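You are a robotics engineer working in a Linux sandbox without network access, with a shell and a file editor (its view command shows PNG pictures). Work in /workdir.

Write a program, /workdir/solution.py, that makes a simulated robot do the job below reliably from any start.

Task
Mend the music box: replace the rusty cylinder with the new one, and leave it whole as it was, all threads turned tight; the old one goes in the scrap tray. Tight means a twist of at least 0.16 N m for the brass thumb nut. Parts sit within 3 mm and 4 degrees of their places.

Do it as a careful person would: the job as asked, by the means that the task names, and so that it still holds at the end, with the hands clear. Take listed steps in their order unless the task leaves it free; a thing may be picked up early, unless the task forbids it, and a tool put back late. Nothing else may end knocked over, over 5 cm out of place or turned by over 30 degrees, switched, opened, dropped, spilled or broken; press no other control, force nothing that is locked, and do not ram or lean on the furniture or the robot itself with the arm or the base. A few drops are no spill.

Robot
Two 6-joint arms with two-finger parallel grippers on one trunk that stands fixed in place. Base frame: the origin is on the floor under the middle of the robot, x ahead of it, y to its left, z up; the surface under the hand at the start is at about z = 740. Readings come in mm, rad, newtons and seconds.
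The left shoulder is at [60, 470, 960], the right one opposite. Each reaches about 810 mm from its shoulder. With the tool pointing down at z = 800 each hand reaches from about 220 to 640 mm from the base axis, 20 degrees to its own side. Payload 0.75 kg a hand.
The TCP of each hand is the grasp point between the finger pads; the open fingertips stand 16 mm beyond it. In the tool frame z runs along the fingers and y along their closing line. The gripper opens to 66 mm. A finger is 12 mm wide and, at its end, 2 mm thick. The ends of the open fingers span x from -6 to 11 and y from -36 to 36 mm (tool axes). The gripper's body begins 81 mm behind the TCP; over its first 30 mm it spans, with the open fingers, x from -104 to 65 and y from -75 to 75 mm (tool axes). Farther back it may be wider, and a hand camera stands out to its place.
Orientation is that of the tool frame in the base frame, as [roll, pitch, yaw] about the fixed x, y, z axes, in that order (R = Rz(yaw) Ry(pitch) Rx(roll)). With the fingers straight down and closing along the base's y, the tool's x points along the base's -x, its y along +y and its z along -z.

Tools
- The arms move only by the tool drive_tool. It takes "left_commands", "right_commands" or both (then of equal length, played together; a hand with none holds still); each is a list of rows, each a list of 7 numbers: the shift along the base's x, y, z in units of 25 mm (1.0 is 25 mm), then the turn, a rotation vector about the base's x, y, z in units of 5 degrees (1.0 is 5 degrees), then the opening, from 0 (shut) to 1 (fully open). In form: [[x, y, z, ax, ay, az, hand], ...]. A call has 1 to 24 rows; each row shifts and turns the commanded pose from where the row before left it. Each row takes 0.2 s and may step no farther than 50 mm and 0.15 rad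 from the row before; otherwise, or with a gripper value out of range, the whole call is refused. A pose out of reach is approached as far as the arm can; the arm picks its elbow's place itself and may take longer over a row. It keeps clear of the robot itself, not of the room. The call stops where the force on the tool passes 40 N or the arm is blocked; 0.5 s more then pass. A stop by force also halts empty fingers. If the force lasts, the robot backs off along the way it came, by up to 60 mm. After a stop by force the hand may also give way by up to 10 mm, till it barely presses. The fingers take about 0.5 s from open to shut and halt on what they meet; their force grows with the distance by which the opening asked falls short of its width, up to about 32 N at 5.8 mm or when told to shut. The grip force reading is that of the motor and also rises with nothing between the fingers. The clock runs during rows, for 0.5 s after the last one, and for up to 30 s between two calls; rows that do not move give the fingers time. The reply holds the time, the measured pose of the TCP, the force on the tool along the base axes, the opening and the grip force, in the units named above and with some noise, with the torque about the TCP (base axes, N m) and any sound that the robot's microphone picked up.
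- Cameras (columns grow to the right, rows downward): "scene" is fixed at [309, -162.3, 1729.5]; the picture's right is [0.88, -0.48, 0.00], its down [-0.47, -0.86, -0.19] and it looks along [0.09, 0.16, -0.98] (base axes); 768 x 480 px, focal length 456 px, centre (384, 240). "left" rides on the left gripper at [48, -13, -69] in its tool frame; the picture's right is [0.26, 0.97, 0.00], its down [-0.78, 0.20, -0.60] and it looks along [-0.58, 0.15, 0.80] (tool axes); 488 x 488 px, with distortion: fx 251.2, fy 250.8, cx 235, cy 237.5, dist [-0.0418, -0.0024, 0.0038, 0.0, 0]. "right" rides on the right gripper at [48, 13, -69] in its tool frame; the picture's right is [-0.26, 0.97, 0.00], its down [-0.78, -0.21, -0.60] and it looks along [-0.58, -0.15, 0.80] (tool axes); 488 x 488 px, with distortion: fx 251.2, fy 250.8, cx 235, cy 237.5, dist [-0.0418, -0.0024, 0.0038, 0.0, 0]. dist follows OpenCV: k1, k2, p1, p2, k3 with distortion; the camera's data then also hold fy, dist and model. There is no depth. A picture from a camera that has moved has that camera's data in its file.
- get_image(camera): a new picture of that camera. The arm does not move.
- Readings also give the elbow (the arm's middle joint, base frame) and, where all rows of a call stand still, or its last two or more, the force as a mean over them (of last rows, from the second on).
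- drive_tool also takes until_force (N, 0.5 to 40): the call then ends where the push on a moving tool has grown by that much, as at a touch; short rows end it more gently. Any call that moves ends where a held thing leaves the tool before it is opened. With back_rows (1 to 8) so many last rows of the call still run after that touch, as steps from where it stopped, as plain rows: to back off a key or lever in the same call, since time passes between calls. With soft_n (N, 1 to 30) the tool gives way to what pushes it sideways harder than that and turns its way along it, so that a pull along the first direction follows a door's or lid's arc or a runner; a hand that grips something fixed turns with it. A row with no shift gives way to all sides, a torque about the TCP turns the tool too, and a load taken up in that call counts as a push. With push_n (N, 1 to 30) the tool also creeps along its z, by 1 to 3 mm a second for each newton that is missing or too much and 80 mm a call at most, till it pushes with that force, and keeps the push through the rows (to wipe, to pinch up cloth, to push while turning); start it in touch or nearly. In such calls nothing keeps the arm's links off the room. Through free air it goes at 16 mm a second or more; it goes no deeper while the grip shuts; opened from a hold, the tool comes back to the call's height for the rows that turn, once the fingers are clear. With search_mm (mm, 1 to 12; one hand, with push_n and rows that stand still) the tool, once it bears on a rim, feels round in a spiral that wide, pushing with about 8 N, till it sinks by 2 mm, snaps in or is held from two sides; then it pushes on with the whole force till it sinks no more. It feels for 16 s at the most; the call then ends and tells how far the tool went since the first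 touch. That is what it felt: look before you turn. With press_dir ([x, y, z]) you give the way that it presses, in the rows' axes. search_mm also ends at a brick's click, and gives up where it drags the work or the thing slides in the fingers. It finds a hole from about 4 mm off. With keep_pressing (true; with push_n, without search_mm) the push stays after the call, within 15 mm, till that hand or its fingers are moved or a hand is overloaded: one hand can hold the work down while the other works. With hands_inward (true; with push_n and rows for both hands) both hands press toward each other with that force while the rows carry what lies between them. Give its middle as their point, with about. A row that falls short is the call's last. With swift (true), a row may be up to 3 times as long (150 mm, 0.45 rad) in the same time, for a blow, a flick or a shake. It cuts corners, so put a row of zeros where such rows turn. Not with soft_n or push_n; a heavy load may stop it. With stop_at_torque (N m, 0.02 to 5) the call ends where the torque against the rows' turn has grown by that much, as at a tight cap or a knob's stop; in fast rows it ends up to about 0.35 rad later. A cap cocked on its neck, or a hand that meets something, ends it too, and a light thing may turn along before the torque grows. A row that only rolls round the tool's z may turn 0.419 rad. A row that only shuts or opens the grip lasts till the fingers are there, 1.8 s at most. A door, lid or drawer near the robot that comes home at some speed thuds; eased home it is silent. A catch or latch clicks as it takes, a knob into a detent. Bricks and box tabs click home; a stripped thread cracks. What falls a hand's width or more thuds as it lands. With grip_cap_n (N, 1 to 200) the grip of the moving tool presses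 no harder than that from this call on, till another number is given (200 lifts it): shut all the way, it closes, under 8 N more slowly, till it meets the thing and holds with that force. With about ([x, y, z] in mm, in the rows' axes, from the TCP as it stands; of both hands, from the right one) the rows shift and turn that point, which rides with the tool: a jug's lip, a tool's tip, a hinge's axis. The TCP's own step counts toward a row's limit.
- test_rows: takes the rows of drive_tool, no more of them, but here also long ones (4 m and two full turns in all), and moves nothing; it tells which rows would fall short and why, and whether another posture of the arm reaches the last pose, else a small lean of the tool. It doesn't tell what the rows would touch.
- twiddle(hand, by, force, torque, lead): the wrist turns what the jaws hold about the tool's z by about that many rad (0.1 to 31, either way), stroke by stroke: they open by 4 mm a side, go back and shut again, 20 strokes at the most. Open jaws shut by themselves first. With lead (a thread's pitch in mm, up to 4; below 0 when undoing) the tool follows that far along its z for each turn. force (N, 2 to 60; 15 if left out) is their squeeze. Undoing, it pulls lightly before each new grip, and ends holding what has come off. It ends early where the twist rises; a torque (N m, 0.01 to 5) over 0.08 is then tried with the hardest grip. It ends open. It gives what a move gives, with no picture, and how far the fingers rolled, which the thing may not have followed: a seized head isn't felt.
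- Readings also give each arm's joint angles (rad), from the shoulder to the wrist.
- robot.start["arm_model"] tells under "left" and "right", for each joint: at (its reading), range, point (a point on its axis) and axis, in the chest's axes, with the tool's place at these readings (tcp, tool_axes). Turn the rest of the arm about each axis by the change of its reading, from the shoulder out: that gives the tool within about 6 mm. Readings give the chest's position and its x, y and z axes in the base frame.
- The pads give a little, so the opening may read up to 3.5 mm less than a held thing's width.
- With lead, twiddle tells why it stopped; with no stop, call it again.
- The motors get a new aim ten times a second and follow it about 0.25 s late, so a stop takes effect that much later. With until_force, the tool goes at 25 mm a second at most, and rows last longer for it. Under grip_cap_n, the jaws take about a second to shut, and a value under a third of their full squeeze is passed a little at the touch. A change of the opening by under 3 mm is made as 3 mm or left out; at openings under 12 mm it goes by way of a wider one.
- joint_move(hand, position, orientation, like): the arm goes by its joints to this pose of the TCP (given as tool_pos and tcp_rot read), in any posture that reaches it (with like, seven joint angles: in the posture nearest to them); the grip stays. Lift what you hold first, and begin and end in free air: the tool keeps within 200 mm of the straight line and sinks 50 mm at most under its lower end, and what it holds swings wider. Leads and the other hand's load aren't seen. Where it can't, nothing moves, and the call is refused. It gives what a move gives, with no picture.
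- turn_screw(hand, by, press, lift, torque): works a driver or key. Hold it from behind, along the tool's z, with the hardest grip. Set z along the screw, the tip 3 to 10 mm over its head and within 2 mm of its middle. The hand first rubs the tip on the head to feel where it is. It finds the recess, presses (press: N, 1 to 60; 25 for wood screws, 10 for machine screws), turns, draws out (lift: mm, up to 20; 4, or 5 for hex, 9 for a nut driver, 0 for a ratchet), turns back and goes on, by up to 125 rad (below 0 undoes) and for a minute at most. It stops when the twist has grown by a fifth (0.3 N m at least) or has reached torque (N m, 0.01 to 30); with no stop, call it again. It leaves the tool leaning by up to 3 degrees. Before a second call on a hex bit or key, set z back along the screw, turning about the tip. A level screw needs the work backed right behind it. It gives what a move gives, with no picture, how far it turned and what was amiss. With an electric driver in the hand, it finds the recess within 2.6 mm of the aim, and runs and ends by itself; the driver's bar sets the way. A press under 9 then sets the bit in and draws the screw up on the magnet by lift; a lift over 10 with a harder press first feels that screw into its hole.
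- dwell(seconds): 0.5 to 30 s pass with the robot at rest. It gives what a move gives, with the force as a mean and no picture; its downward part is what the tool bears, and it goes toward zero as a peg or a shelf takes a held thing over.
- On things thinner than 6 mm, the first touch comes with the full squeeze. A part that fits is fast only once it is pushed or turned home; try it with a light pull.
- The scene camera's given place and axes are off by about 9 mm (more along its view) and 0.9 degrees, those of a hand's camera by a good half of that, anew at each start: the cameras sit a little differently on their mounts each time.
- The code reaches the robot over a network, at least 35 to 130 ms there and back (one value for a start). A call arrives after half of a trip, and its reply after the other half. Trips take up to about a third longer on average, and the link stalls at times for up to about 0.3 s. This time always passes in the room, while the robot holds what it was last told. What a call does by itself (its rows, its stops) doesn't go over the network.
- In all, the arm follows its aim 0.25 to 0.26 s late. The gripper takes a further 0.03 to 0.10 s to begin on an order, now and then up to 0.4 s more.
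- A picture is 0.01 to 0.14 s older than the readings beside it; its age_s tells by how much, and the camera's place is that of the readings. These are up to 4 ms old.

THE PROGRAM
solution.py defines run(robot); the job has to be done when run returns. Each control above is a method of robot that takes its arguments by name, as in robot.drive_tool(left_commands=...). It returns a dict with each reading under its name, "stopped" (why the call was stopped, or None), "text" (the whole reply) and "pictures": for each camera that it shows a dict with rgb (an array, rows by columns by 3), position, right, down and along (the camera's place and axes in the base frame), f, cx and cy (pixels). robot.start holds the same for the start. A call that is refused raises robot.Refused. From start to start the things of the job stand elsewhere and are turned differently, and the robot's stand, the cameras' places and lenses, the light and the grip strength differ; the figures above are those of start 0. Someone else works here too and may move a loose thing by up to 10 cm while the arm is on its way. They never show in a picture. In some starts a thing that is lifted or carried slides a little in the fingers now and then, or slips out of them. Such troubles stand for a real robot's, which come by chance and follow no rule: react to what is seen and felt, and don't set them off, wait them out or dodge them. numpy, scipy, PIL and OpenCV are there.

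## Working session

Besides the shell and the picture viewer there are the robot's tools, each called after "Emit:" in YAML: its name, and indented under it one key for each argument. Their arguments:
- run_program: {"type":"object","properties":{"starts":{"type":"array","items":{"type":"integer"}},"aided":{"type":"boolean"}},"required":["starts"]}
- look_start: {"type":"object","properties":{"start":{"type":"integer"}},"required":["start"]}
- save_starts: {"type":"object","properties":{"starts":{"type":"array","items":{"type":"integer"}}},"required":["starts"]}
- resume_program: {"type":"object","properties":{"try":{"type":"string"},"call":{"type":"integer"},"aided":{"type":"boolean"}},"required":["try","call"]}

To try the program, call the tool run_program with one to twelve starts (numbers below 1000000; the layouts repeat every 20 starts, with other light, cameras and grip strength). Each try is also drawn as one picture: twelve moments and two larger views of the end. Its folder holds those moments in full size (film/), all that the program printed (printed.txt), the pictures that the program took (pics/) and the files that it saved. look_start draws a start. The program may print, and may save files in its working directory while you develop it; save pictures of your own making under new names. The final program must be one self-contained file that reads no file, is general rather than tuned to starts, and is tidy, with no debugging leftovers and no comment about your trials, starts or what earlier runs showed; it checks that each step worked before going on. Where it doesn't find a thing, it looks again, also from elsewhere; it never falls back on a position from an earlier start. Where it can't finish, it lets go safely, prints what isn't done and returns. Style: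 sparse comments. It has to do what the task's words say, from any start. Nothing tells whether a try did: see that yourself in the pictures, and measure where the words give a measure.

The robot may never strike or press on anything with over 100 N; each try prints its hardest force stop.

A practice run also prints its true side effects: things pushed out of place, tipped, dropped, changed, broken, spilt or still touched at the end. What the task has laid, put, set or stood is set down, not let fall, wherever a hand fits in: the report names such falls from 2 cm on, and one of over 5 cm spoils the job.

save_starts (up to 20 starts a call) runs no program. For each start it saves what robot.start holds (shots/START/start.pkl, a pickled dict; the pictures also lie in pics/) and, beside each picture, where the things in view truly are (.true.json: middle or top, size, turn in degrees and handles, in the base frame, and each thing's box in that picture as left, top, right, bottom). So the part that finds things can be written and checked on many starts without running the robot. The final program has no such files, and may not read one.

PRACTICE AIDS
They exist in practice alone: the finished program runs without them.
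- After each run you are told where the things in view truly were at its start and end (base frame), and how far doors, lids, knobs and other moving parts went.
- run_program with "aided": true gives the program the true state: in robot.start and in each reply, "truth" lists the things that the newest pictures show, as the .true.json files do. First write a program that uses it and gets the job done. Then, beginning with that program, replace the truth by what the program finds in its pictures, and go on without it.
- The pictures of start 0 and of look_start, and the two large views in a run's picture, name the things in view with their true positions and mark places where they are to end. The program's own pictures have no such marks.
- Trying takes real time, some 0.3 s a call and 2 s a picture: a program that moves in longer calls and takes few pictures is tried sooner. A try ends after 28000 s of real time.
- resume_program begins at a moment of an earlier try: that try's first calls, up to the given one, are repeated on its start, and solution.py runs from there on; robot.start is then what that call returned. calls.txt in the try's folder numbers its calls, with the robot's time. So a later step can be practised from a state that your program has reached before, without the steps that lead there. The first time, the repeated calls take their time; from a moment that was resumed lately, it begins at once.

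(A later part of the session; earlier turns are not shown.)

View /workdir/runs/070_start459/film.png

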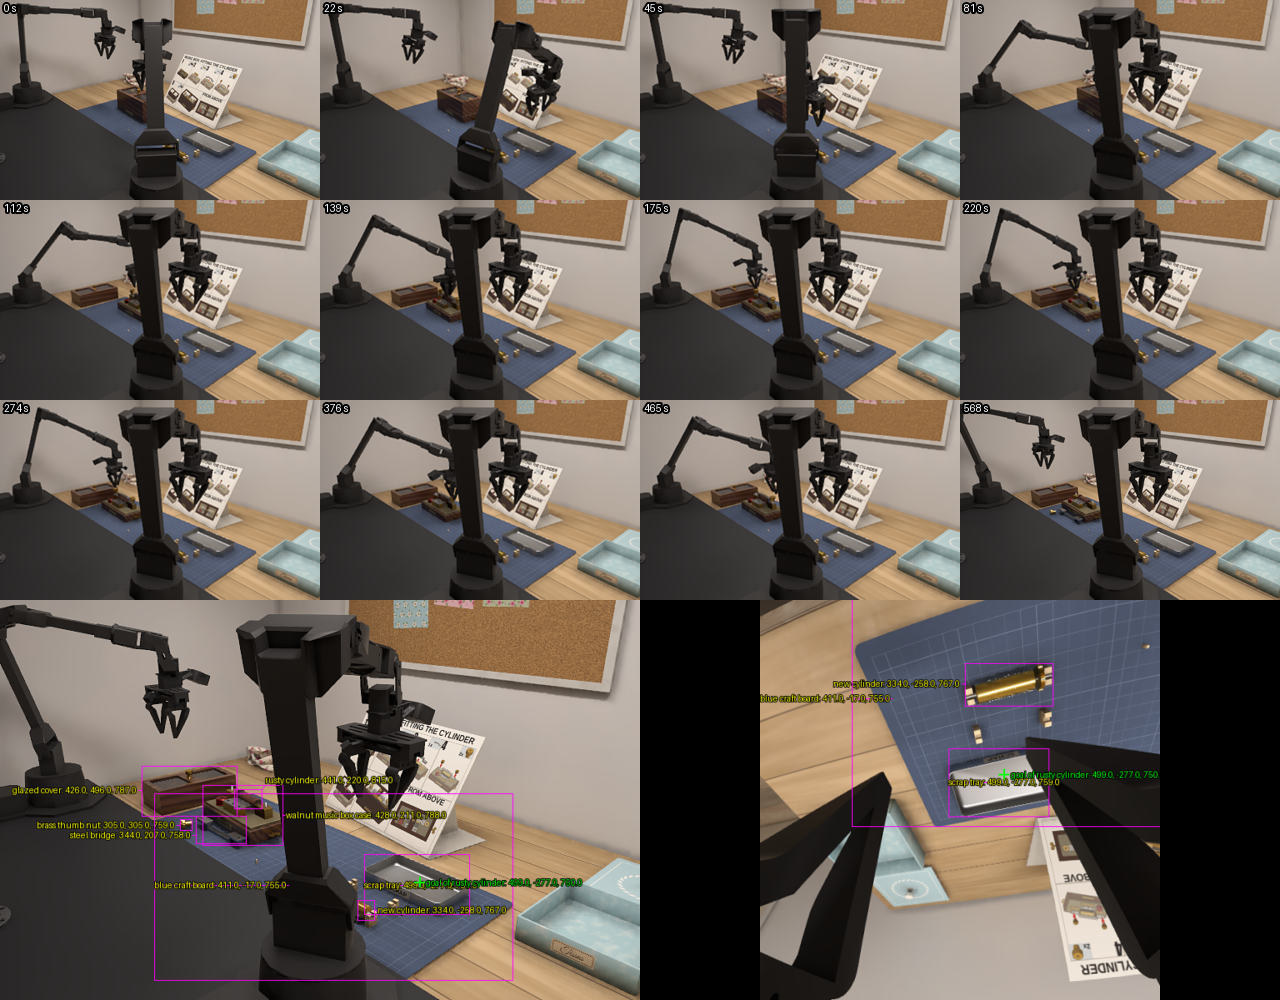

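```bash
cd /workdir && cat src/e_bench.py
```

```text
# A way to hold a part: the tool's pose in the part's axes, the width held, the opening to go round it,
# and how the closing pads will turn the part.
Grip = collections.namedtuple('Grip', 'cost tool width opening skew', defaults=[Pose()])


class Part:
    """A loose thing. It lies by itself or rides with a carrier: a hand or another part."""

    def __init__(self, name, shape, period, seat=None, rests=(Pose(),), loose=(0, 1, 0)):
        """period: the yaw after which it looks the same; loose: how it can turn between the pads."""
        self.name, self.shape, self.period, self.seat, self.rests = name, shape, period, seat, rests
        self.loose = np.r_[1, 0, 1, loose]
        self.lever = np.abs(shape.skin[:, 0]).max()
        self.middle = (shape.skin[:, 2].min() + shape.skin[:, 2].max()) / 2 * UP
        self.carrier = self.local = self.grip = None
        self.lost, self.least_share = False, 0.33

    @property
    def pose(self):
        return self.carrier.pose * self.local if self.carrier else self.local

    @property
    def as_held(self):
        return self.grip._replace(cost=0, tool=self.local.inv())

    def set(self, pose, carrier=None):
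        self.carrier, self.local = carrier, carrier.pose.inv() * pose if carrier else pose

    def spread(self, size, play=0.0):
        """Freedom to shift by size on its support, and by play off it."""
        turns = np.array([play * (self.shape is not CYLINDER), play, size]) / max(self.lever, 25)
        return np.r_[size, size, play, turns]

    def apart(self, a, b):
        if not self.period:
            return np.linalg.norm(a([0 * UP, 2 * self.middle]) - b([0 * UP, 2 * self.middle]), axis=1).max()
        return np.linalg.norm(a(self.shape.skin) - b(self.shape.skin), axis=1).max()


def backed(pose, distance):
    return pose * Pose((0, 0, -distance))


def colours(views, points):
    return np.vstack([view.sample(uv)[view.sees(uv)] for view in views for uv in [view.project(points)]])


def drum_hue(views, pose):
    """About 0.2 for rust and 0.6 for brass."""
    c = colours(views, pose(list(itertools.product(range(-28, 39, 6), (-6, 0, 6), [0]))))
    return np.median(np.arctan2(c[:, 1] - c[:, 2], c[:, 0] - c[:, 2])) if len(c) else np.pi


class Bench:
    """What is known of the things on the board, and how the hands get about among them."""

    def __init__(self, robot):
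        self.cell = Cell(robot)
        self.case = Part('case', CASE, 2 * np.pi)
        self.cover = Part('cover', COVER, np.pi, COVER_SEAT, loose=(1, 1, 1))
        self.bridge = Part('bridge', BRIDGE, np.pi, BRIDGE_SEAT, BRIDGE_RESTS)
        self.nuts = [Part('thumb nut', NUT, 0, seat, NUT_RESTS, (0, 0, 0)) for seat in NUT_SEATS]
        self.old, self.new = [Part(f'{age} cylinder', CYLINDER, 2 * np.pi, CYLINDER_SEAT, [LYING])
                              for age in ('rusty', 'new')]
        self.tray = Part('scrap tray', TRAY, np.pi)
        self.parts = [self.case, self.cover, self.bridge, *self.nuts, self.old, self.new, self.tray]
        self.overviews, self.bad_spots, self.busy = [], [], None

    def others(self, *without):
        return [(p.shape, p.pose) for p in self.parts if p.local and not p.lost and p not in without]

    def things(self, *without):
        return [(FITTINGS, Pose()), (BACKDROP, Pose()), (TRUNK, self.cell.base)] + self.others(*without)

    def group(self, part):
        """The part with all that moves along with it."""
        root = self.case if part.carrier is self.case else part
        return [p for p in self.parts if root in (p, p.carrier)]

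    def held(self, arm):
        return next((p for p in self.parts if p.carrier is arm), None)

    def nearest_arm(self, point):
        return min(self.cell.arms, key=lambda arm: np.linalg.norm(arm.foot - point[:2]))

    def fit(self, part, views, guess, spread, frame=None):
        along = [p for p in self.group(part) if p is not part and part in (self.case, self.cover)]
        things = [(p.shape, guess * part.pose.inv() * p.pose) for p in along] + self.others(part, *along)
        frame = frame or flat(*guess(part.middle), guess.yaw)
        return Fit(views, part.shape, guess, spread, things + [(FITTINGS, Pose())], frame)

    def floor(self, part, point):
        """The level on which a part would lie there: table, board or tray."""
        if part.seat and self.tray.local and np.all(np.abs(self.tray.pose.inv()(point)[:2]) < (92, 52)):
            return MAT_Z + TRAY_FLOOR
        return ground(point)

    def guesses(self, part, views, centre, radius):
        """Level poses in which a part might lie near centre: on the board, on the case or in its seat."""
        others, box = self.others(*self.group(part)), (centre[:2] - radius, centre[:2] + radius)
        levels, floor, guesses = [0], self.floor(part, centre), []
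        if part is self.cover:
            levels = [0, COVER_SEAT.p[2]] if self.case.local else [COVER_SEAT.p[2]]
        if part.seat and self.case.local and CASE.distance(self.case.pose.inv()([centre]))[0] < radius + 30:
            levels += CASE_LEVELS if part is not self.cover else ()
            seat = self.case.pose * part.seat.raised(6.5 * (part in self.nuts))
            guesses += [seat] if np.abs(seat.p - centre)[:2].max() < radius + 15 else []
        for level in levels:
            found = scan(views, part.shape, [rest.raised(floor + level) for rest in part.rests], *box, part.period,
                         others)[:12]
            found += [guess * flat(0, 0, 0, np.pi) for guess in found[:2] if part.period > np.pi]
            guesses += [guess.raised(self.floor(part, guess.p) - floor) for guess in found
                        if not level or not self.case.local or clearance([(part.shape, guess)], others) < 4]
        if part is self.new:
            guesses += [flat(*cradle, yaw) for cradle in CRADLES for yaw in (-np.pi / 2, np.pi / 2)
                        if np.abs(cradle - centre)[:2].max() < radius + 15]
        return [guess for guess in guesses if clearance([(part.shape, guess)], others) > -7]

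    def search_askew(self, part, views, centre, radius, hints):
        """Matches for a part that leans on something. As they are free to turn, they count for a little less."""
        things, fits = self.things(part), []

        def gap(pose):
            return min(clearance([(part.shape, pose)], things), headroom([(part.shape, pose)]))

        found = scan(views[-1:], part.shape, [pose.raised(MAT_Z) for pose in LEANING[part.shape]],
                     centre[:2] - radius, centre[:2] + radius, part.period, self.others(part), 4)
        found = [guess for guess in found[:50] if abs(gap(guess)) < 16][:10]
        for guess in [*hints, *found, *(guess * flat(0, 0, 0, np.pi) for guess in found[:3] if part.period > np.pi)]:
            sight = unit(views[-1].pose.p - guess(part.middle))
            across = unit(np.cross(sight, guess.R[:, 0]))
            fit = self.fit(part, views, guess, (5, 5, 12, 0.15 * (part.shape is not CYLINDER), 0.12, 0.05),
                           Pose(guess(part.middle), np.c_[np.cross(across, sight), across, sight]))
            fit.share -= 0.05
            fits += [fit] if abs(gap(fit.pose)) < 7 else []
        return fits

    def search(self, part, views, centre, radius, hints=()):
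        """Matches for a part near centre, the best first, one for each place."""
        def merit(fit):
            return fit.share * min(fit.count / (0.45 * len(part.shape.points)), 1)

        guesses = self.guesses(part, views, centre, radius) if views else []
        fits = [self.fit(part, views, guess, part.spread(5)) for guess in guesses]
        if views and part.local and part.shape in LEANING and all(merit(f) < 0.47 for f in fits):
            hints = [*hints, *(fit.pose for fit in sorted(fits, key=merit)[-2:])]
            fits += self.search_askew(part, views, centre, min(radius, 130), hints)
        if part.shape is CYLINDER:
            fits = [f for f in fits if abs(drum_hue(views, f.pose) - (0.07 if part is self.old else 0.77)) < 0.35]
        taken, matches = [pose(part.middle) for shape, pose in self.others(part) if shape is part.shape], []
        for fit in sorted(fits, key=merit, reverse=True):
            if all(np.linalg.norm(fit.pose(part.middle) - point) > 18 for point in taken):
                taken.append(fit.pose(part.middle))
                matches.append(fit)
        return matches

    def accept(self, part, fit, least):
        if fit.share < least or fit.count < 40:
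            return False
        pose = fit.pose
        if part.local and part.period == np.pi and abs(wrap(pose.yaw - part.pose.yaw)) > np.pi / 2:
            pose = pose * flat(0, 0, 0, np.pi)
        if part.carrier is self.case:
            under = pose * part.local.inv()
            self.case.set(flat(*under.p[:2], self.case.pose.p[2], under.yaw))
        part.set(pose, part.carrier)
        part.lost = False
        return True

    def look_at(self, arm, point, distance, turn=0.0, slant=-0.2):
        """Takes a picture in which the point lies clear of the fingers."""
        held = self.held(arm)
        movers = [(hand_shape(round(FULL_OPEN)), Pose())] + ([(held.shape, held.local)] if held else [])
        leans = sorted(np.arange(-0.2, 0.7, 0.16), key=lambda lean: abs(lean - slant))
        for more, swing, lean in itertools.product((0, 40, 80), (turn, turn / 2), leans):
            tool = hand_down((0, 0, 0), arm.bearing(point) + swing, lean)
            tool.p = point - (distance + more) * unit(tool.R @ (-0.25, 0, 1)) - tool(arm.mount().p)
            tool.p[2] = max(tool.p[2], 815 if self.case.local and not (held or self.cover.lost) else 905)
            if arm.stretch(tool) < 570 and arm.joints_for(tool) is not None and clearance(
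                    [(shape, tool * at) for shape, at in movers], self.things(held)) > 18:
                arm.grip = 0.0 if held else 1.0
                self.travel(arm, tool)
                return [arm.look()]
        return []

    def examine(self, arm, part, fit):
        """Looks at a match from above and from two sides. Gives the best match there with the pictures."""
        views = []
        for turn, slant in ((0, -0.2), (1.1, 0.28), (-1.1, 0.28)):
            point = fit.pose(part.middle)
            views += self.look_at(arm, point, 130 + 0.6 * part.lever, turn, slant)
            fit = next(iter(self.search(part, views, point, 26, [fit.pose])), None)
            if fit is None or fit.share < 0.27:
                return []
        askew = self.fit(part, views, fit.pose, part.spread(6, 10))
        askew = self.fit(part, views, askew.pose, part.spread(3, 4))
        askew.share -= 0.07
        return [(askew if askew.share > fit.share and fit.share < 0.45 else fit, views)]

    def find(self, arm, part, centre, radius, views=()):
        """Searches near centre, then all over the board, asking less as it goes on. Gives close pictures."""
        views, tried, matches = list(views), [], []
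        board = sorted(itertools.product((-90, 90), range(-350, 560, 180), [MAT_Z]),
                       key=lambda place: np.linalg.norm(place - centre))
        places = [(centre, None)] * bool(views) + [(centre + (dx, dy, 0), turn) for dx, dy, turn in (
            (0, 0, 0), (40, -60, 0.6), (40, 60, -0.6), (-80, 0, 0))] + [(np.array(place), 0) for place in board]
        for n, (place, turn) in enumerate(places):
            if turn is not None:
                arm = arm if self.held(arm) or n < 4 else self.handiest(place)
                views = views[-1:] + self.look_at(arm, place, 230 + 0.6 * part.lever, turn)
            least = max((0.41 if part.period else 0.45) - 0.025 * n, 0.33)
            for fit in self.search(part, views, place, max(radius, min(50 * n, 180)))[:3]:
                point = fit.pose(part.middle)
                if fit.share > 0.3 and all(np.linalg.norm(point - other) > 20 for other in tried):
                    tried.append(point)
                    matches += self.examine(arm if self.held(arm) else self.handiest(point), part, fit)
                for match, close in sorted(matches, key=lambda item: -item[0].share):
                    if self.accept(part, match, least):
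                        return close
        raise Failed(f'the {part.name} is not to be found')

    def handiest(self, point):
        """The hand at work, unless the point lies too far from it."""
        if self.busy and np.linalg.norm(self.busy.foot - point[:2]) < 600:
            return self.busy
        return self.nearest_arm(point)

    def track(self, arm, part, size=4.0, view=None):
        """Looks at a resting part, or at the case it sits in. Tells how far off it was thought to be."""
        part = part if part is self.cover else part.carrier or part
        view, before = view or arm.look(), part.pose
        fit = self.fit(part, [view], before, part.spread(size)).temper(part.spread(0.4))
        if fit.share < 0.4:
            wide = self.fit(part, [view], before, part.spread(14))
            fit = wide if wide.share > fit.share + 0.06 else fit
        if self.accept(part, fit, part.least_share - 0.07 * (self.held(arm) is self.cover)):
            return part.apart(part.pose, before)
        self.find(arm, part, before(part.middle) * (1, 1, 0) + MAT_Z * UP, 120, [view])
        if part.apart(part.pose, fit.pose) < 2:
            part.least_share = max(fit.share - 0.05, 0.15)
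        return np.inf

    def feel(self, arm):
        part = self.held(arm)
        if part and arm.opening < part.grip.width - 5:
            part.set(part.pose)
            part.lost = True
            raise Failed(f'the {part.name} has slipped from the fingers')

    def inspect(self, arm, view):
        """Finds how the held part sits in the fingers."""
        self.feel(arm)
        part = self.held(arm)
        fit = self.fit(part, [view], part.pose, part.loose * (2, 0, 3, 0.02, 0.05, 0.05), view.tool)
        fit.temper((0.6, 0, 4.0, 0.005, 0.008, 0.008))
        if fit.share < 0.45:
            spread = part.loose * (8, 0, 8, 0.05, 0, 0.15) + (0, 0, 0, 0, 0.3, 0)
            wide = self.fit(part, [view], part.pose, spread, view.tool)
            fit = wide if wide.share > fit.share + 0.05 else fit
        if fit.share > 0.25:
            part.set(fit.pose, arm)

    def route(self, arm, stops, q, movers):
        """The least gap on straight ways from joints q through these poses."""
        things, least = self.things(self.held(arm)), 40.0
        for stop in stops:
            a, goal = arm.true_chain(q)[0], arm.joints_for(stop)
            n = int(max(np.linalg.norm(stop.p - a.p) / 15, np.abs(goal - q).max() / 0.12)) + 2
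            for t in np.linspace(0, 1, n):
                tool = Pose(a.p + t * (stop.p - a.p), arm.true_chain(q + t * (goal - q))[0].R)
                placed = [(shape, tool * at) for shape, at in movers]
                least = min(least, clearance(placed, things, 20), headroom(placed))
            q = goal
        return least

    def travel(self, arm, goal):
        """Goes to a pose by the lowest way that keeps the hand and its load clear of everything."""
        if arm.joints_for(goal) is None:
            raise Failed(f'the {arm.name} hand cannot reach its work')
        if self.busy not in (None, arm):
            self.retire(self.busy)
        part, start, self.busy = self.held(arm), arm.pose, arm
        movers = [(hand_shape(round(max(arm.opening, arm.grip * FULL_OPEN))), Pose())]
        movers += [(part.shape, part.local)] if part else []
        stops = [goal]
        if self.route(arm, stops, arm.q, movers) < 12:
            for level in np.arange(max(start.p[2], goal.p[2]), 1050, 12):
                stops = [self.above(arm, start, level), self.above(arm, goal, level), goal]
                if self.route(arm, stops[1:2], arm.joints_for(stops[0]), movers) > 14:
                    break
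        for stop in stops:
            if np.abs(stop.minus(arm.pose) / [3, 3, 3, 0.02, 0.02, 0.02]).max() > 1:
                stopped = arm.move(stop, step=20.0 if part else 30.0)
                self.feel(arm)
                if stopped:
                    raise Failed(f'the {arm.name} hand was stopped on its way')

    def above(self, arm, pose, level):
        """The pose lifted to a level, and drawn in as far as the arm's reach asks."""
        pose = pose.raised(level - pose.p[2])
        for _ in range(40):
            if arm.stretch(pose) < 594 and arm.joints_for(pose) is not None:
                return pose
            pose = pose.moved(np.r_[unit(arm.foot - pose.p[:2]) * (4 if arm.stretch(pose) > 400 else -4), 0])
        raise Failed(f'the {arm.name} hand finds no way')

    def retire(self, arm):
        arm.grip = 1.0
        self.travel(arm, self.cell.base * hand_down((300, 330 if arm is self.cell.left else -330, 1000), 0))

    def effort(self, arm, part, pose, grip, room=0):
        """What speaks against a grip on a part at a pose: a stretched arm, or other things close to the hand."""
        tool = pose * grip.tool
        hand = [(hand_shape(round(grip.opening + room)), tool)]
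        q = arm.joints_for(tool) if arm.stretch(tool.raised(50)) < 597 and headroom(hand) > 0.5 else None
        if q is None:
            return np.inf
        gap = min(clearance(hand, self.things(part), 8), headroom(hand))
        cramp = np.maximum(0.25 - np.minimum(q - arm.limits[:, 0], arm.limits[:, 1] - q), 0).sum()
        cramp += 3 * max(0.4 - q[4], 0)
        return (max(arm.stretch(tool) - 540, 0) / 25) ** 2 + max(6 - gap, 0) ** 2 / 6 + 14 * max(-gap, 0) + 10 * cramp

    def best_grip(self, arm, part, grips, poses, room=0):
        """The grip that costs least at all these poses of the part, with its cost."""
        least, best = np.inf, grips[0]
        for grip in sorted(grips, key=lambda grip: grip.cost):
            if grip.cost < least:
                cost = grip.cost + sum(self.effort(arm, part, pose, grip, room) for pose in poses)
                least, best = min((least, best), (cost, grip), key=lambda item: item[0])
        return least, best

    def reach_for(self, arm, part, grips, then=()):
        """Puts the open fingers round a part, looking again on the way. then: poses it is to be brought to."""
        tilt, blocked = part.pose.tilt, 0
        for _ in range(6):
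            cost, grip = self.best_grip(arm, part, grips, [part.pose, *then])
            if cost > 100 or blocked > 2 or abs(part.pose.tilt - tilt) > 0.25:
                break
            arm.grip, part.grip = 1.0, grip
            self.travel(arm, self.within_reach(arm, part.pose * grip.tool, 60))
            if self.track(arm, part) > 10:
                continue
            arm.grip = grip.opening / FULL_OPEN
            arm.move(backed(part.pose * grip.tool, 26), step=12.0)
            if self.track(arm, part, 2.0) > 5:
                continue
            roomy = self.effort(arm, part, part.pose, grip) < 5
            if self.approach(arm, part.pose * grip.tool, 13.0 if roomy else 24.0):
                return
            arm.move(backed(part.pose * grip.tool, 30), step=6.0)
            alike = [g.width == grip.width and np.abs(g.tool.R - grip.tool.R).max() < 0.15 for g in grips]
            grips, blocked = [g._replace(cost=g.cost + 8 * same) for g, same in zip(grips, alike)], blocked + 1
        raise Failed(f'the {arm.name} hand does not get round the {part.name}')

    def within_reach(self, arm, tool, distance):
        return self.above(arm, backed(tool, distance), backed(tool, distance).p[2])

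    def close(self, arm, part):
        arm.set_grip(0)
        if abs(arm.opening - part.grip.width) > 3:
            arm.rest()
        return abs(arm.opening - part.grip.width) < 3

    def back_off(self, arm, opening):
        arm.set_grip(opening)
        arm.move(self.within_reach(arm, arm.pose, 35), step=12.0)
        arm.grip = 1.0
        arm.move(self.within_reach(arm, arm.pose, 25))

    def let_go(self, arm, part, pose=None, carrier=None):
        part.set(pose or part.pose, carrier)
        self.back_off(arm, part.grip.opening)

    def pick(self, arm, part, grips, then=(), rise=25):
        for _ in range(4):
            self.reach_for(arm, part, grips, then)
            if self.close(arm, part):
                off = (arm.pose.inv() * part.pose * part.grip.tool).minus(Pose())
                part.set(arm.pose * Pose().moved(off * part.loose) * part.grip.skew * part.grip.tool.inv(), arm)
                self.inspect(arm, arm.look())
                return self.lift(arm, rise)
            self.back_off(arm, max(part.grip.opening, arm.opening + 6))
        raise Failed(f'the fingers do not close on the {part.name}')

    def lift(self, arm, rise):
        start, part = arm.pose, self.held(arm)
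        for height, step in ((min(rise, 16), 3.0), (rise, 12.0)):
            if start.p[2] + height > arm.pose.p[2] + 4:
                stopped = arm.move(self.above(arm, start, start.p[2] + height), step=step)
                self.feel(arm)
                if stopped:
                    arm.move(start, step=3.0)
                    self.let_go(arm, part)
                    raise Failed(f'the {part.name} does not come free')

    def creep(self, arm, goal, way=-UP, push=3.5, guided=1.0, beyond=4.0, play=0 * UP):
        """Goes on to a pose in short steps, till something holds the hand back by push. Tells how far is left.

        On the last, guided stretch it steers only along the direction play."""
        friction, force, left = [0.0], 0.0, (goal.p - arm.pose.p) @ way
        for _ in range(60):
            if force > push or left < -beyond:
                break
            e = goal.minus(arm.pose) - np.r_[left * way, 0, 0, 0]
            step = 0.6 * e * (np.abs(e) > [0.3, 0.3, 0.3, 0.009, 0.009, 0.003]) * (force < 2.5)
            if left <= guided:
                step = np.r_[step[:3] @ play * play, 0, 0, 0]
            stopped = arm.nudge(step + np.r_[np.clip(left / 3, 1.2, 2.5) * way, 0, 0, 0])
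            self.feel(arm)
            left, before = (goal.p - arm.pose.p) @ way, left
            if stopped:
                return left
            force = -arm.force @ way - max(np.median(friction[-5:]), 0)
            if before - left > 0.8 and force < push + 3:
                friction.append(-arm.force @ way)
                force = 0.0
        if force > 2:
            arm.nudge(np.r_[(1 - force) / 2.2 * way, 0, 0, 0])
        return left

    def approach(self, arm, goal, distance=9.0):
        """Brings the open fingers the last way to a pose; tells whether nothing was in their way."""
        return (arm.move(backed(goal, distance), step=4.0) is None
                and self.creep(arm, goal, goal.R[:, 2], 6.0, 0.0, -0.9) < 1.5)

    def clutter(self, points):
        """The share of these points at which the first pictures do not show plain wood."""
        c = colours(self.overviews, points)
        plain = (c[:, 0] > 1.08 * c[:, 2]) & (c[:, 1] > c[:, 2]) | (c[:, 1] > 240)
        return 1 - plain.sum() / max(len(c), len(points) / 2)

    def free_spot(self, part, near, turns, holds, keep_free=(), rest=None):
        """A roomy place near a point where each (arm, grips) can get at the part. What rolls stays off the edges."""
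        things, skin = self.things(part) + self.bad_spots + list(keep_free), part.shape.skin
        rest = rest or part.rests[0]
        taken = np.vstack([pose(shape.skin) for shape, pose in things])
        taken = cKDTree(taken[taken[:, 2] < MAT_Z + rest(skin)[:, 2].max() + 12, :2])
        outline = skin[::len(skin) // 40]
        ranked = []
        for x, y, turn in itertools.product(range(-170, 171, 12), range(-400, 600, 12), turns):
            if all(230 < np.hypot(*(arm.foot - (x, y))) < 570 for arm, _ in holds):
                spot = flat(x, y, ground((x, y)), part.pose.yaw + turn) * rest
                out = off_mat(spot(outline))
                if out.max() < -10 or (part is self.cover and out.min() > 12):
                    room = min(taken.query(spot(outline)[:, :2], distance_upper_bound=40)[0].min(),
                               np.abs(out).min() + 18)
                    cost = np.hypot(*(near[:2] - (x, y))) + 30 * abs(turn) + 0.3 * max(40 - room, 0) ** 2
                    cost += max(off_mat(spot.p) + 80, 0) * {CYLINDER: 3, NUT: 1}.get(part.shape, 0)
                    ranked += [(cost, spot)] if room > 8 else []
        best = (np.inf, None)
        for cost, spot in sorted(ranked, key=lambda item: item[0]):
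            cost += 1000 * self.clutter(spot(outline * (1.1, 1.1, 0))) if off_mat(spot.p) > 0 else 0
            if cost < best[0] and clearance([(part.shape, spot)], things) > 6:
                cost += 40 * sum(self.best_grip(arm, part, grips, [spot], 14)[0] for arm, grips in holds)
                best = min(best, (cost, spot), key=lambda item: item[0])
        if best[1] is None:
            raise Failed(f'there is no room to put the {part.name} down')
        return best[1]

    def put(self, arm, part, spot):
        """Sets the held part down, lets go and looks where it has come to rest."""
        self.travel(arm, spot.raised(25) * part.local.inv())
        self.inspect(arm, arm.look())
        tool = spot * part.local.inv()
        doubt = min(6 + 6 * sum(shape is part.shape for shape, _ in self.bad_spots), 18)
        reached = arm.joints_for(tool.raised(doubt + 3)) is not None
        if reached:
            arm.move(tool.raised(doubt + 3), step=4.0)
        if not reached or self.creep(arm, tool) > doubt:
            self.bad_spots.append((part.shape, spot))
            self.lift(arm, 25)
            raise Failed(f'something is in the way of the {part.name}')
        part.set(spot.moved(part.pose.minus(spot) * (1, 1, 0, 0, 0, 1)))
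        if part is self.bridge and spot.tilt > 0.05:
            # The loosened fingers draw the tilted bridge up and over its balance.
            arm.set_grip(part.grip.width + 4.5)
            drawn = arm.pose.moved(-20 * unit(arm.pose.R[:, 2] * (1, 1, 0)))
            arm.move(self.above(arm, drawn, drawn.p[2] + 9), step=4.0)
        self.let_go(arm, part)
        if spot.tilt < 0.05:
            self.track(arm, part)
        else:
            self.find(arm, part, spot.p, 60, [arm.look()])

    def seat(self, arm, part, entry, clear, rest=0.0, yaw=0.0):
        """Lowers the held part onto its seat in the case. It enters at height entry and comes to rest at rest."""
        def goal(height, trial=(0, 0, 0)):
            seat = flat(*trial[:2], height) * part.seat * flat(0, 0, 0, yaw + trial[2] / part.lever)
            return self.case.pose * seat * part.local.inv()

        def check(size):
            view = arm.look()
            self.inspect(arm, view)
            return self.track(arm, self.case, size, view) < 6

        for trial in 1.1 * np.vstack([np.zeros((2, 3)), np.kron(np.eye(3)[[1, 0, 2]], [[1], [-1]])]):
            if np.linalg.norm((goal(0).p - arm.pose.p)[:2]) > 8:
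                self.travel(arm, goal(clear))
                if not check(4.0):
                    continue
            arm.move(goal(entry + 13, trial), step=5.0)
            if check(2.0):
                play = self.case.pose.R[:, 0] * (part.shape is CYLINDER)
                left = self.creep(arm, goal(rest, trial), push=7.0, guided=entry - rest + 0.6, play=play)
                if left < 1.4 + (entry - rest) / 8:
                    return
                self.lift(arm, entry + 22 - rest - left)
        raise Failed(f'the {part.name} does not go into its place')

    def install(self, arm, part, entry, clear):
        """Seats the held part, lets go and looks whether it lies in its place."""
        self.seat(arm, part, entry, clear)
        self.let_go(arm, part, self.case.pose * part.seat, self.case)
        views, case = [arm.look()], self.case
        self.accept(case, self.fit(case, views, case.pose, case.spread(2)).temper(case.spread(0.4)), 0.36)
        fit = self.fit(part, views, part.pose, part.spread(3, 4)).temper(part.spread(0.5, 0.3) + (1.5, 0, 0, 0, 0, 0))
        if fit.share < 0.3 or part.apart(fit.pose, part.pose) > 2.2:
            part.set(fit.pose)
            self.find(arm, part, part.pose.p, 40, views)
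            if part.apart(part.pose, case.pose * part.seat) > 2.2:
                raise Failed(f'the {part.name} does not lie in its place')
            part.set(case.pose * part.seat, case)
```

```bash
cd /workdir && cat src/f_job.py
```

```text
NUT_GRIP = (0, 0, 29.5)
NUT_GRIPS = [Grip(cost, hand_down(NUT_GRIP, heading), 24.8, opening)
             for cost, opening in ((0, 36), (3, 30)) for heading in np.arange(12) * np.pi / 6]
MOST_LEAN = 0.72
STROKE = 5.3
LIFT = 11.5
TWIST_WANTED, TWIST_ENOUGH = 0.22, 0.185


def cylinder_grips(shifts=(0, -10, 10, -20, 20)):
    return [Grip(cost + abs(x) / 10, hand_down((2 + x, 0, 11), heading), 25.4, opening)
            for cost, opening in ((0, 38), (3, 31)) for x in shifts for heading in (0, np.pi)]


def bridge_grips(leans=(0,), skews=(0,)):
    return [Grip(5 * abs(lean) + 60 * abs(skew),
                 backed(hand_down((0, 0, 19.5), heading, lean) * Pose(R=rot([skew, 0, 0])), 9.0), 11.4, 30)
            for heading, lean, skew in itertools.product((0, np.pi), leans, skews)]


def fallen_bridge_grips(pose):
    """Grips round the beam from the side that is up, also shifted or leaning to keep clear of other things."""
    quarter, grips = np.round(np.arctan2(*pose.R[2, 1:]) * 2 / np.pi), []
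    width = 8.2 if quarter % 2 else 11.4
    for x, lean, skew, depth, (cost, room), heading in itertools.product(
            (0, -12, 12, -24, 24), (0, -0.2, 0.2, -0.4, 0.4), (0, -0.22, 0.22), (9, 12, 14), ((0, 18), (3, 9)),
            (0, np.pi)):
        beam = Pose((x, 0, 19.4), rot([-quarter * np.pi / 2, 0, 0])) * hand_down((0, 0, 0), heading, lean)
        tool = backed(beam * Pose(R=rot([skew, 0, 0])), depth)
        cost += abs(x) / 2.5 + 5 * abs(lean) + 25 * abs(skew) + depth - 9
        grips.append(Grip(cost, tool, width, width + room, backed(beam, depth).inv() * tool))
    return grips


def fallen_nut_grips(tilt):
    """Grips across the head or stem of a nut tipped about its y axis. Leaning ones let the hand turn it farther."""
    grips = []
    for (cost, height, width, opening), lean, depth, heading in itertools.product(
            ((0, 21.4, 24.8, 36), (3, 21.4, 24.8, 30), (2, 7.0, 14.3, 23)),
            (MOST_LEAN, 0.6, 0.4, 0.2, 0, -0.35, -0.65), (8, 12), (0, np.pi)):
        if height > 16 or tilt - lean > 1.55:
            cost += 30 * (max(tilt - lean, MOST_LEAN) - max(tilt - MOST_LEAN, MOST_LEAN)) + abs(lean) + (depth - 8) / 2
            tool = Pose(height * UP, rot([0, lean - tilt, 0])) * hand_down(depth * UP, heading) * Pose((-2.5, 0, 0))
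            grips.append(Grip(cost, tool, width, opening))
    return grips


class Job(Bench):
    def __init__(self, robot):
        super().__init__(robot)
        self.arm, self.helper = self.cell.arms
        self.course, self.way = [], []

    def steps(self):
        first, second = self.nuts
        return [('find the music box, the new cylinder and the tray', self.survey),
                ('take the cover off', self.take_cover_off),
                ('draw the case within reach', lambda: self.slide_case(self.course)),
                ('undo the first thumb nut', lambda: self.unscrew(first)),
                ('undo the second thumb nut', lambda: self.unscrew(second)),
                ('take the bridge off', self.take_bridge_off),
                ('put the rusty cylinder in the scrap tray', self.scrap_old),
                ('fit the new cylinder', self.fit_new),
                ('fit the bridge', self.fit_bridge),
                ('tighten the first thumb nut', lambda: self.screw_on(first)),
                ('tighten the second thumb nut', lambda: self.screw_on(second)),
                ('slide the case back', lambda: self.slide_case(self.course[::-1])),
                ('put the cover on', self.fit_cover),
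                ('take the hands away', lambda: self.retire(self.busy))]

    def attempt(self, step):
        """Does a step. After a mishap it frees the hands, finds what has fallen and starts the step over."""
        for tries_left in range(5, -1, -1):
            try:
                self.free_hands()
                for part in self.parts:
                    if part.lost:
                        below = part.pose(part.middle) * (1, 1, 0) + MAT_Z * UP
                        self.find(self.handiest(below), part, below, 130)
                return step()
            except Exception as mishap:
                if not tries_left:
                    raise Failed(str(mishap)) from mishap
                print(f'Starting the step over: {mishap}')

    def free_hands(self):
        for arm in self.cell.arms:
            self.feel(arm)
            if self.held(arm):
                self.park(self.held(arm), arm.pose.p)
            elif arm.grip < 1:
                self.back_off(arm, max(arm.opening + 12 * (arm.grip == 0), 30))

    def give_up(self):
        """Puts down what is held, at the worst straight below the hand, and takes the hands away."""
        for again in range(3):
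                for arm in filter(self.held, self.cell.arms if again else ()):
                    self.creep(arm, arm.pose.raised(TABLE_Z - arm.pose.p[2]))
                    self.held(arm).set(self.held(arm).pose)
                self.free_hands()
                return self.busy and self.retire(self.busy)

    def survey(self):
        self.overviews = self.overviews or self.cell.locate()
        self.find(self.helper, self.tray, np.array([0, -230, MAT_Z]), 220)
        self.find(self.helper, self.new, np.array([-40, -230, MAT_Z]), 220, [self.helper.view])
        views = self.find(self.arm, self.cover, np.array([20, 100, MAT_Z + 100]), 200)
        under = self.cover.pose * COVER_SEAT.inv()
        fits = [self.fit(self.case, views, flat(*under.p[:2], MAT_Z, under.yaw + turn), self.case.spread(1.5))
                for turn in (0, np.pi)]
        self.case.set(max(fits, key=lambda f: f.share).pose)
        for part in (self.cover, self.bridge, self.old, *self.nuts):
            part.set(self.case.pose * part.seat, self.case)
        self.plan()

    def plan(self):
        """Chooses a course that brings the case within reach. Drawn straight across its length, it would tip."""
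        home, things = self.case.pose, self.things(*self.group(self.case), self.cover)
        tools = [seat * hand_down(NUT_GRIP, 0) for seat in NUT_SEATS] + [CYLINDER_SEAT * cylinder_grips()[0].tool]
        room = min(12, clearance([(CASE, home)], things) - 0.5)
        inward = unit(np.r_[self.arm.foot - home.p[:2], 0])

        def strain(shift):
            stretch = max(self.arm.stretch(home.moved(shift) * tool) for tool in tools)
            return (max(stretch - 550, 0) / 4) ** 2 + 8 * max(stretch - 582, 0) ** 2

        def toil(legs):
            askew = np.maximum(np.abs(unit(legs) @ home.R[:, 1]) - 0.72, 0) + np.maximum(0.72 - unit(legs) @ inward, 0)
            return np.linalg.norm(legs, axis=-1) * 0.5 + (40 + 1000 * askew) * legs.any(-1)

        def passing(a, b):
            return [home.moved(shift) for shift in np.linspace(b, a, int(np.linalg.norm(b - a) / 12) + 2)]

        def clear(a, b):
            return all(off_mat(pose(CASE.skin)).max() < 0 and clearance([(CASE, pose)], things, 20) > room
                       for pose in passing(a, b))

        ends = np.array(list(itertools.product(range(-200, 57, 8), range(-40, 265, 8), [0])))
        corners = [0 * UP] + [corner for corner in np.array(list(itertools.product(
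            range(0, 49, 12), range(48, 145, 24), [0]))) if unit(corner) @ inward > 0.4 and clear(0 * UP, corner)]
        costs = np.array([toil(corner) + toil(ends - corner) for corner in corners]) + [strain(end) for end in ends]
        for i, j in zip(*np.unravel_index(np.argsort(costs, axis=None), costs.shape)):
            corner, end = corners[i], ends[j]
            if np.all(corner == end) or clear(corner, end):
                self.course = [home, home.moved(corner), home.moved(end)]
                self.way = [(CASE, pose) for pose in (passing(corner, end) + passing(0 * UP, corner))[::2] + [home]]
                return

    def fetch(self, arm, part, grips, then=(), rise=25):
        """Picks a part up. If it lies out of this hand's reach, the other one first puts it between them."""
        if part.shape is not CYLINDER:
            self.stand_up(part, grips)
        elif not part.carrier:
            self.roll_to_suit(self.nearest_arm(part.pose.p), part, grips)
        other = self.helper if arm is self.arm else self.arm
        if self.nearest_arm(part.pose.p) is other and self.best_grip(arm, part, grips, [part.pose])[0] > 8:
            self.pick(other, part, grips, rise=rise)
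            holds = [(other, [part.as_held]), (arm, grips[:2])]
            between = (arm.foot + other.foot) / 2 + (255, 0)
            self.put(other, part, self.free_spot(part, between, np.pi / 8 * np.arange(-6, 7), holds))
        self.pick(arm, part, grips, then, rise)

    def roll_to_suit(self, arm, cylinder, grips):
        """A cylinder looks the same however it is rolled: takes it to be rolled as suits the hand."""
        roll = np.arctan2(cylinder.pose.R[2, 1], cylinder.pose.R[2, 2])
        poses = [cylinder.pose * Pose(R=rot([angle - roll, 0, 0])) for angle in (0, -0.3, 0.3, -0.56, 0.56)]
        cylinder.set(min(poses, key=lambda pose: 6 * pose.tilt + self.best_grip(arm, cylinder, grips, [pose])[0]))

    def fallen_grips(self, part):
        if part is self.bridge:
            return fallen_bridge_grips(part.pose)
        tilt = part.pose.tilt
        if 0.3 < tilt < 2.9:
            part.set(Pose(part.pose.p, rot(np.arctan2(*part.pose.R[1::-1, 2]) * UP) @ rot([0, tilt, 0])))
            spins = [(10 * abs(spin), spin) for spin in (0, -0.3, 0.3, -0.55, 0.55)]
        else:
            spins = [(0, spin) for spin in np.arange(8) * np.pi / 4]
        return [grip._replace(cost=grip.cost + cost, tool=flat(0, 0, 0, spin) * grip.tool)
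                for grip in fallen_nut_grips(tilt) for cost, spin in spins]

    def best_arm(self, part, grips):
        """The least cost at which a hand can take a part, and that hand."""
        return min(((self.best_grip(arm, part, grips, [part.pose])[0] + 4 * (arm is self.helper), arm)
                    for arm in self.cell.arms), key=lambda item: item[0])

    def stand_up(self, part, usual_grips):
        """Sets a fallen nut or bridge upright and in the clear, in as many goes as the wrist needs."""
        for goes in range(6):
            upright = part.pose.tilt < (0.1 if part is self.bridge else 0.3)
            if part.carrier or upright and (goes or self.best_arm(part, usual_grips)[0] < 12):
                return
            grips = self.fallen_grips(part)
            self.pick(self.best_arm(part, grips)[1], part, grips)
            self.park(part, part.pose.p)
        raise Failed(f'the fallen {part.name} does not stand up')

    def knob_grips(self):
        out = self.arm.bearing(self.case.pose.p) - self.case.pose.yaw
        return [Grip(6 * lean + abs(turn), backed(hand_down((0, 0, 87.7), out + turn, lean), 3.3), 20.0, 46)
                for lean in (0, 0.12, 0.24, 0.36, 0.48) for turn in (0, -0.5, 0.5)]

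    def park(self, part, near):
        """Puts a held part aside, out of the way of the work to come."""
        arm, keep_free = part.carrier, [(hand_shape(50), self.course[-1] * CYLINDER_SEAT * cylinder_grips()[0].tool)]
        turns, rest, holds = 0.4 * np.arange(-4, 5) if part.period else [0], None, []
        if part is self.cover:
            near, keep_free = np.array([20, MAT_CENTRE[1] + MAT_HALF[1] + 70]), keep_free + self.way
        elif part is self.bridge and part.local.tilt < 2.2:
            roll = np.arctan2(*-part.local.R[2, 1:])
            part.grip = part.grip._replace(opening=part.grip.width + 8)
            turns = np.pi / 6 * np.arange(-5, 7)
            lean, height = (0.62, 9) if abs(roll) > 2.3 else (MOST_LEAN, 0)
            rest = tipped(BRIDGE, roll - np.sign(roll) * lean).raised(height)
        elif part in self.nuts and part.local.tilt < 2.9:
            part.local = part.local * flat(0, 0, 0, np.arctan2(*part.local.R[2, 1::-1]))
            turns = np.pi / 6 * np.arange(-5, 7)
            rest = tipped(NUT, pitch=max(np.pi - part.local.tilt - MOST_LEAN, 0))
            if rest.tilt > 0.3:
                next_grips = fallen_nut_grips(rest.tilt)[:2]
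                holds = [(arm, [grip._replace(tool=grip.tool.moved(25 * rest.R[2])) for grip in next_grips])]
        self.put(arm, part, self.free_spot(part, near, turns, [(arm, [part.as_held])] + holds, keep_free, rest))

    def take_cover_off(self):
        self.pick(self.arm, self.cover, self.knob_grips(), rise=80 if self.cover.carrier else 40)
        self.plan()
        self.park(self.cover, None)

    def slide_case(self, course):
        """Draws the case over the board by its bridge, along what is left of a course."""
        arm, case, goal = self.arm, self.case, course[-1]
        for _ in range(3):
            left = np.linalg.norm(goal.p - case.pose.p)
            stops = [stop for stop in course[1:] if np.linalg.norm(goal.p - stop.p) < left - 18]
            if not stops:
                return
            grips = bridge_grips((0, 0.15, -0.15, 0.3, -0.3, 0.45, -0.45), (0, 0.07, -0.07, 0.14, -0.14))
            self.reach_for(arm, self.bridge, grips, [stop * BRIDGE_SEAT for stop in stops])
            if self.close(arm, self.bridge):
                level, width = arm.pose.p[2], arm.opening
                for stop in stops:
                    if not self.draw(stop, level, width):
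                        break
                arm.relax()
            self.let_go(arm, self.bridge, carrier=case)
            self.track(arm, case)
        if np.linalg.norm(goal.p - case.pose.p) > 30:
            raise Failed('the case does not slide')

    def draw(self, goal, level, width):
        """The hand bears half the weight, so that the board stays put, and leads sideways, where the arm is soft."""
        arm, case, board = self.arm, self.case, Pose()
        way = unit(goal.p - case.pose.p)
        for _ in range(90):
            before, left = arm.pose, goal.p - case.pose.p
            out = unit(np.r_[before.p[:2] - arm.foot, 0])
            axes = np.array([out, np.cross(UP, out), UP]).T
            if left @ out * np.sign(way @ out) < min(1.0, 4 - np.linalg.norm(left) / 2):
                return True
            off = left - left @ way * way
            aim, pull = unit(off + min(left @ way + 8, 35) * way) @ axes, -arm.force @ axes
            lead = (6.5 * aim + np.clip(0.15 * off @ axes, -2, 2) + LIFT * UP - pull) * (0, 2.2, 0.2)
            lead[2] = min(lead[2], level + 3.5 - before.p[2])
            step = aim * min(np.linalg.norm(left), 8) * (abs(lead[1]) < 7 and lead[2] < 1.2)
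            turn = np.clip(0.3 * wrap(goal.yaw - case.pose.yaw), -0.012, 0.012) * step.any()
            stopped = arm.nudge(np.r_[axes @ (step + lead), 0, 0, turn * (abs(arm.get('torque')[2]) < 0.2)])
            moved = (arm.pose.p - before.p) * (1, 1, 0)
            if stopped or abs(arm.opening - width) > 1.3 or np.linalg.norm(board.p) > 14:
                break
            if np.linalg.norm(moved) > 1:
                view = arm.snap()
                shift = self.cell.follow_board(arm, view, moved)
                board = shift * board
                if off_mat(self.cover.pose.p) > 0:
                    self.cover.set(shift * self.cover.pose)
                case.set(shift * case.pose.moved(moved))
                if not self.accept(case, self.fit(case, [arm.look(view)], case.pose, case.spread(4)), 0.3):
                    break
        return False

    def wrist_at(self, point, angle):
        """The upright tool at a point, turned so that the last joint stands at this angle."""
        tool = hand_down(point, self.arm.bearing(point))
        q = self.arm.joints_for(tool)
        if q is None:
            raise Failed('a thumb nut is out of reach')
        return hand_down(point, self.arm.bearing(point) + angle - q[5])

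    def on_stud(self, nut):
        """Whether a nut is on its stud. If so, it goes with the case."""
        off = (self.case.pose * nut.seat).inv() * nut.pose
        if np.linalg.norm(off.p[:2]) > 3 or abs(off.p[2] - 3) > 5.5 or off.tilt > 0.25:
            return False
        nut.set(self.case.pose * nut.seat.raised(off.p[2]), self.case)
        return True

    def reach_for_stud(self, nut, angle):
        tool = nut.pose.inv() * self.wrist_at(nut.pose(NUT_GRIP), angle)
        self.reach_for(self.arm, nut, [NUT_GRIPS[0]._replace(tool=tool)])

    def regrip(self, nut, angle):
        """Lets go of a nut on its stud, winds the wrist back above it and takes it again. Tells how high it stands."""
        arm = self.arm
        arm.set_grip(NUT_GRIPS[0].opening)
        arm.move(arm.pose.raised(19), step=8.0)
        if abs(angle - arm.q[5]) > 0.05:
            arm.roll(angle - arm.q[5])
        self.track(arm, self.case, 1.5)
        fit = self.fit(nut, [arm.view], nut.pose, (0.5, 0.5, 2.0, 0, 0, 0))
        nut.local = nut.local.raised(0.5 * (fit.pose.p[2] - nut.pose.p[2]))
        tool = self.wrist_at(nut.pose(NUT_GRIP), angle)
        if np.linalg.norm((tool.p - arm.pose.p)[:2]) > 12 or not self.approach(arm, tool):
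            arm.move(arm.pose.raised(19), step=8.0)
            self.reach_for_stud(nut, angle)
        if not self.close(arm, nut):
            nut.set(nut.pose)
            nut.lost = True
            raise Failed('the fingers do not close on a thumb nut')
        return nut.local.p[2] - nut.seat.p[2]

    def comes_off(self):
        """Tries the held nut with a light pull."""
        arm, start = self.arm, self.arm.pose
        arm.move(start.raised(1.5))
        for _ in range(8):
            if arm.force[2] < -7.5:
                break
            if arm.pose.p[2] > start.p[2] + 4:
                return True
            arm.nudge(np.r_[1.5 * UP, 0, 0, 0])
        arm.relax()
        return False

    def unscrew(self, nut):
        if self.on_stud(nut):
            self.turn_off(nut)
        else:
            self.fetch(self.arm, nut, NUT_GRIPS)
        self.park(nut, self.case.pose(nut.seat.p) + (0, 140, 0))

    def turn_off(self, nut):
        arm = self.arm
        self.reach_for_stud(nut, -STROKE / 2)
        for _ in range(14):
            height = self.regrip(nut, -STROKE / 2)
            arm.roll(STROKE)
            nut.local = nut.seat.raised(min(height + STROKE / 2 / np.pi, 6.5))
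            between_pads = Pose(arm.pose.inv()(nut.pose.p) * (1, 0, 1), NUT_GRIPS[0].tool.R)
            if height > 4.9 and self.comes_off():
                nut.set(arm.pose * between_pads, arm)
                return self.lift(arm, 20)
        raise Failed('a thumb nut does not come off')

    def take_bridge_off(self):
        self.fetch(self.arm, self.bridge, bridge_grips(), rise=30)
        self.park(self.bridge, self.case.pose.p + (0, 140, 0))

    def scrap_old(self):
        arm, old = self.helper, self.old
        self.fetch(arm, old, cylinder_grips([0]) if old.carrier else cylinder_grips(), rise=40)
        for _ in range(3):
            self.travel(arm, self.within_reach(arm, self.tray_spot() * old.local.inv(), 70))
            if self.track(arm, self.tray) < 10:
                break
        self.put(arm, old, self.tray_spot())
        self.track(arm, self.tray, view=arm.view)
        if np.any(np.abs((self.tray.pose.inv() * old.pose)([(-58, 0, 0), (58, 0, 0)])) > (94, 54, 26)):
            raise Failed('the rusty cylinder does not lie in the tray')

    def tray_spot(self):
        tray, old = self.tray.pose, self.old
        beds = [tray * flat(x, y, TRAY_FLOOR, yaw) * LYING * Pose(R=rot([roll, 0, 0]))
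                for x, y, yaw, roll in itertools.product((0, -15, 15), (0, -12, 12), (0, np.pi), (0, -0.3, 0.3))]
        return min(beds, key=lambda bed: self.effort(self.helper, old, bed, old.as_held) + 15 * bed.tilt
                   + np.linalg.norm(bed.p[:2] - tray.p[:2]) / 10 + 0.1 * abs(wrap(bed.yaw - old.pose.yaw)))

    def fit_new(self):
        self.fetch(self.arm, self.new, cylinder_grips(), [self.case.pose * CYLINDER_SEAT])
        self.install(self.arm, self.new, 19, 45)

    def fit_bridge(self):
        self.fetch(self.arm, self.bridge, bridge_grips(), [self.case.pose * BRIDGE_SEAT])
        self.install(self.arm, self.bridge, 13, 30)

    def start_nut(self, nut):
        """Sets a nut on its stud and gives it a first turn, till it holds against a light pull."""
        arm = self.arm
        self.fetch(arm, nut, NUT_GRIPS)
        for _ in range(4):
            tool = self.wrist_at((self.case.pose * nut.seat)(NUT_GRIP), STROKE / 2)
            self.seat(arm, nut, 8, 30, 6.5, (tool * nut.local).yaw - self.case.pose.yaw)
            if nut.local.tilt < np.pi - 0.1:
                self.lift(arm, 20)
                raise Failed('a thumb nut sits askew in the fingers')
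            arm.nudge(np.r_[-1.5 * UP, 0, 0, 0])
            arm.roll(-STROKE, stop_at_torque=0.12)
            self.feel(arm)
            if not self.comes_off():
                return nut.set(self.case.pose * nut.seat.raised(5.7), self.case)
            self.lift(arm, 20)
        raise Failed('a thumb nut does not take on its thread')

    def twist(self):
        readings = [self.arm.get('torque')[2]]
        for _ in range(2):
            self.arm.rest(1)
            readings.append(self.arm.get('torque')[2])
        return np.mean(readings)

    def tighten(self, idle):
        """Turns the held nut on in small steps till it is tight or the pads slip. Tells the twist reached."""
        arm, twists = self.arm, [0.0]
        start = arm.pose
        for _ in range(20):
            arm.roll(-0.05)
            twists.append(self.twist() - idle)
            if np.mean(twists[-2:]) > TWIST_WANTED or np.linalg.norm((arm.pose.p - start.p)[:2]) > 2.0:
                break
        return np.convolve(twists, [0.5, 0.5], 'valid').max()

    def screw_on(self, nut):
        arm, idle, stops, least = self.arm, [0.03], 0, TWIST_WANTED
        if self.on_stud(nut) and nut.local.p[2] < nut.seat.p[2] + 4.5:
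            self.reach_for_stud(nut, STROKE / 2)
        else:
            if nut.carrier:
                self.unscrew(nut)
            self.start_nut(nut)
        for _ in range(18):
            height = self.regrip(nut, STROKE / 2)
            low = height < 2.1
            if stops and low:
                twist = self.tighten(max(np.median(idle), 0.02))
                if twist > least:
                    return self.let_go(arm, nut, carrier=self.case)
                stops, least = (stops, max(least - 0.02, TWIST_ENOUGH)) if twist > 0.06 else (0, least)
                continue
            if stops > 2:
                self.unscrew(nut)
                raise Failed('a thumb nut binds on its thread')
            start = arm.q[5]
            stops = stops + 1 if arm.roll(-STROKE, 0.13 if low else 0.4, stop_at_torque=0.08) else 0
            nut.local = nut.seat.raised(max(height - (start - arm.q[5]) / 2 / np.pi, 0))
            if not (low or stops):
                idle.append(self.twist())
        raise Failed('a thumb nut does not turn tight')

    def fit_cover(self):
        self.pick(self.arm, self.cover, self.knob_grips(), [self.case.pose * COVER_SEAT])
        self.install(self.arm, self.cover, 6.2, 80)


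def run(robot):
    job = Job(robot)
    steps = job.steps()
    for done, (_, step) in enumerate(steps):
        try:
            job.attempt(step)
        except Failed as reason:
            job.give_up()
            print(f'Gave up: {reason}. Not done: {"; ".join(what for what, _ in steps[done:])}.')
            return
    print('The music box is mended and the rusty cylinder is in the scrap tray.')
```

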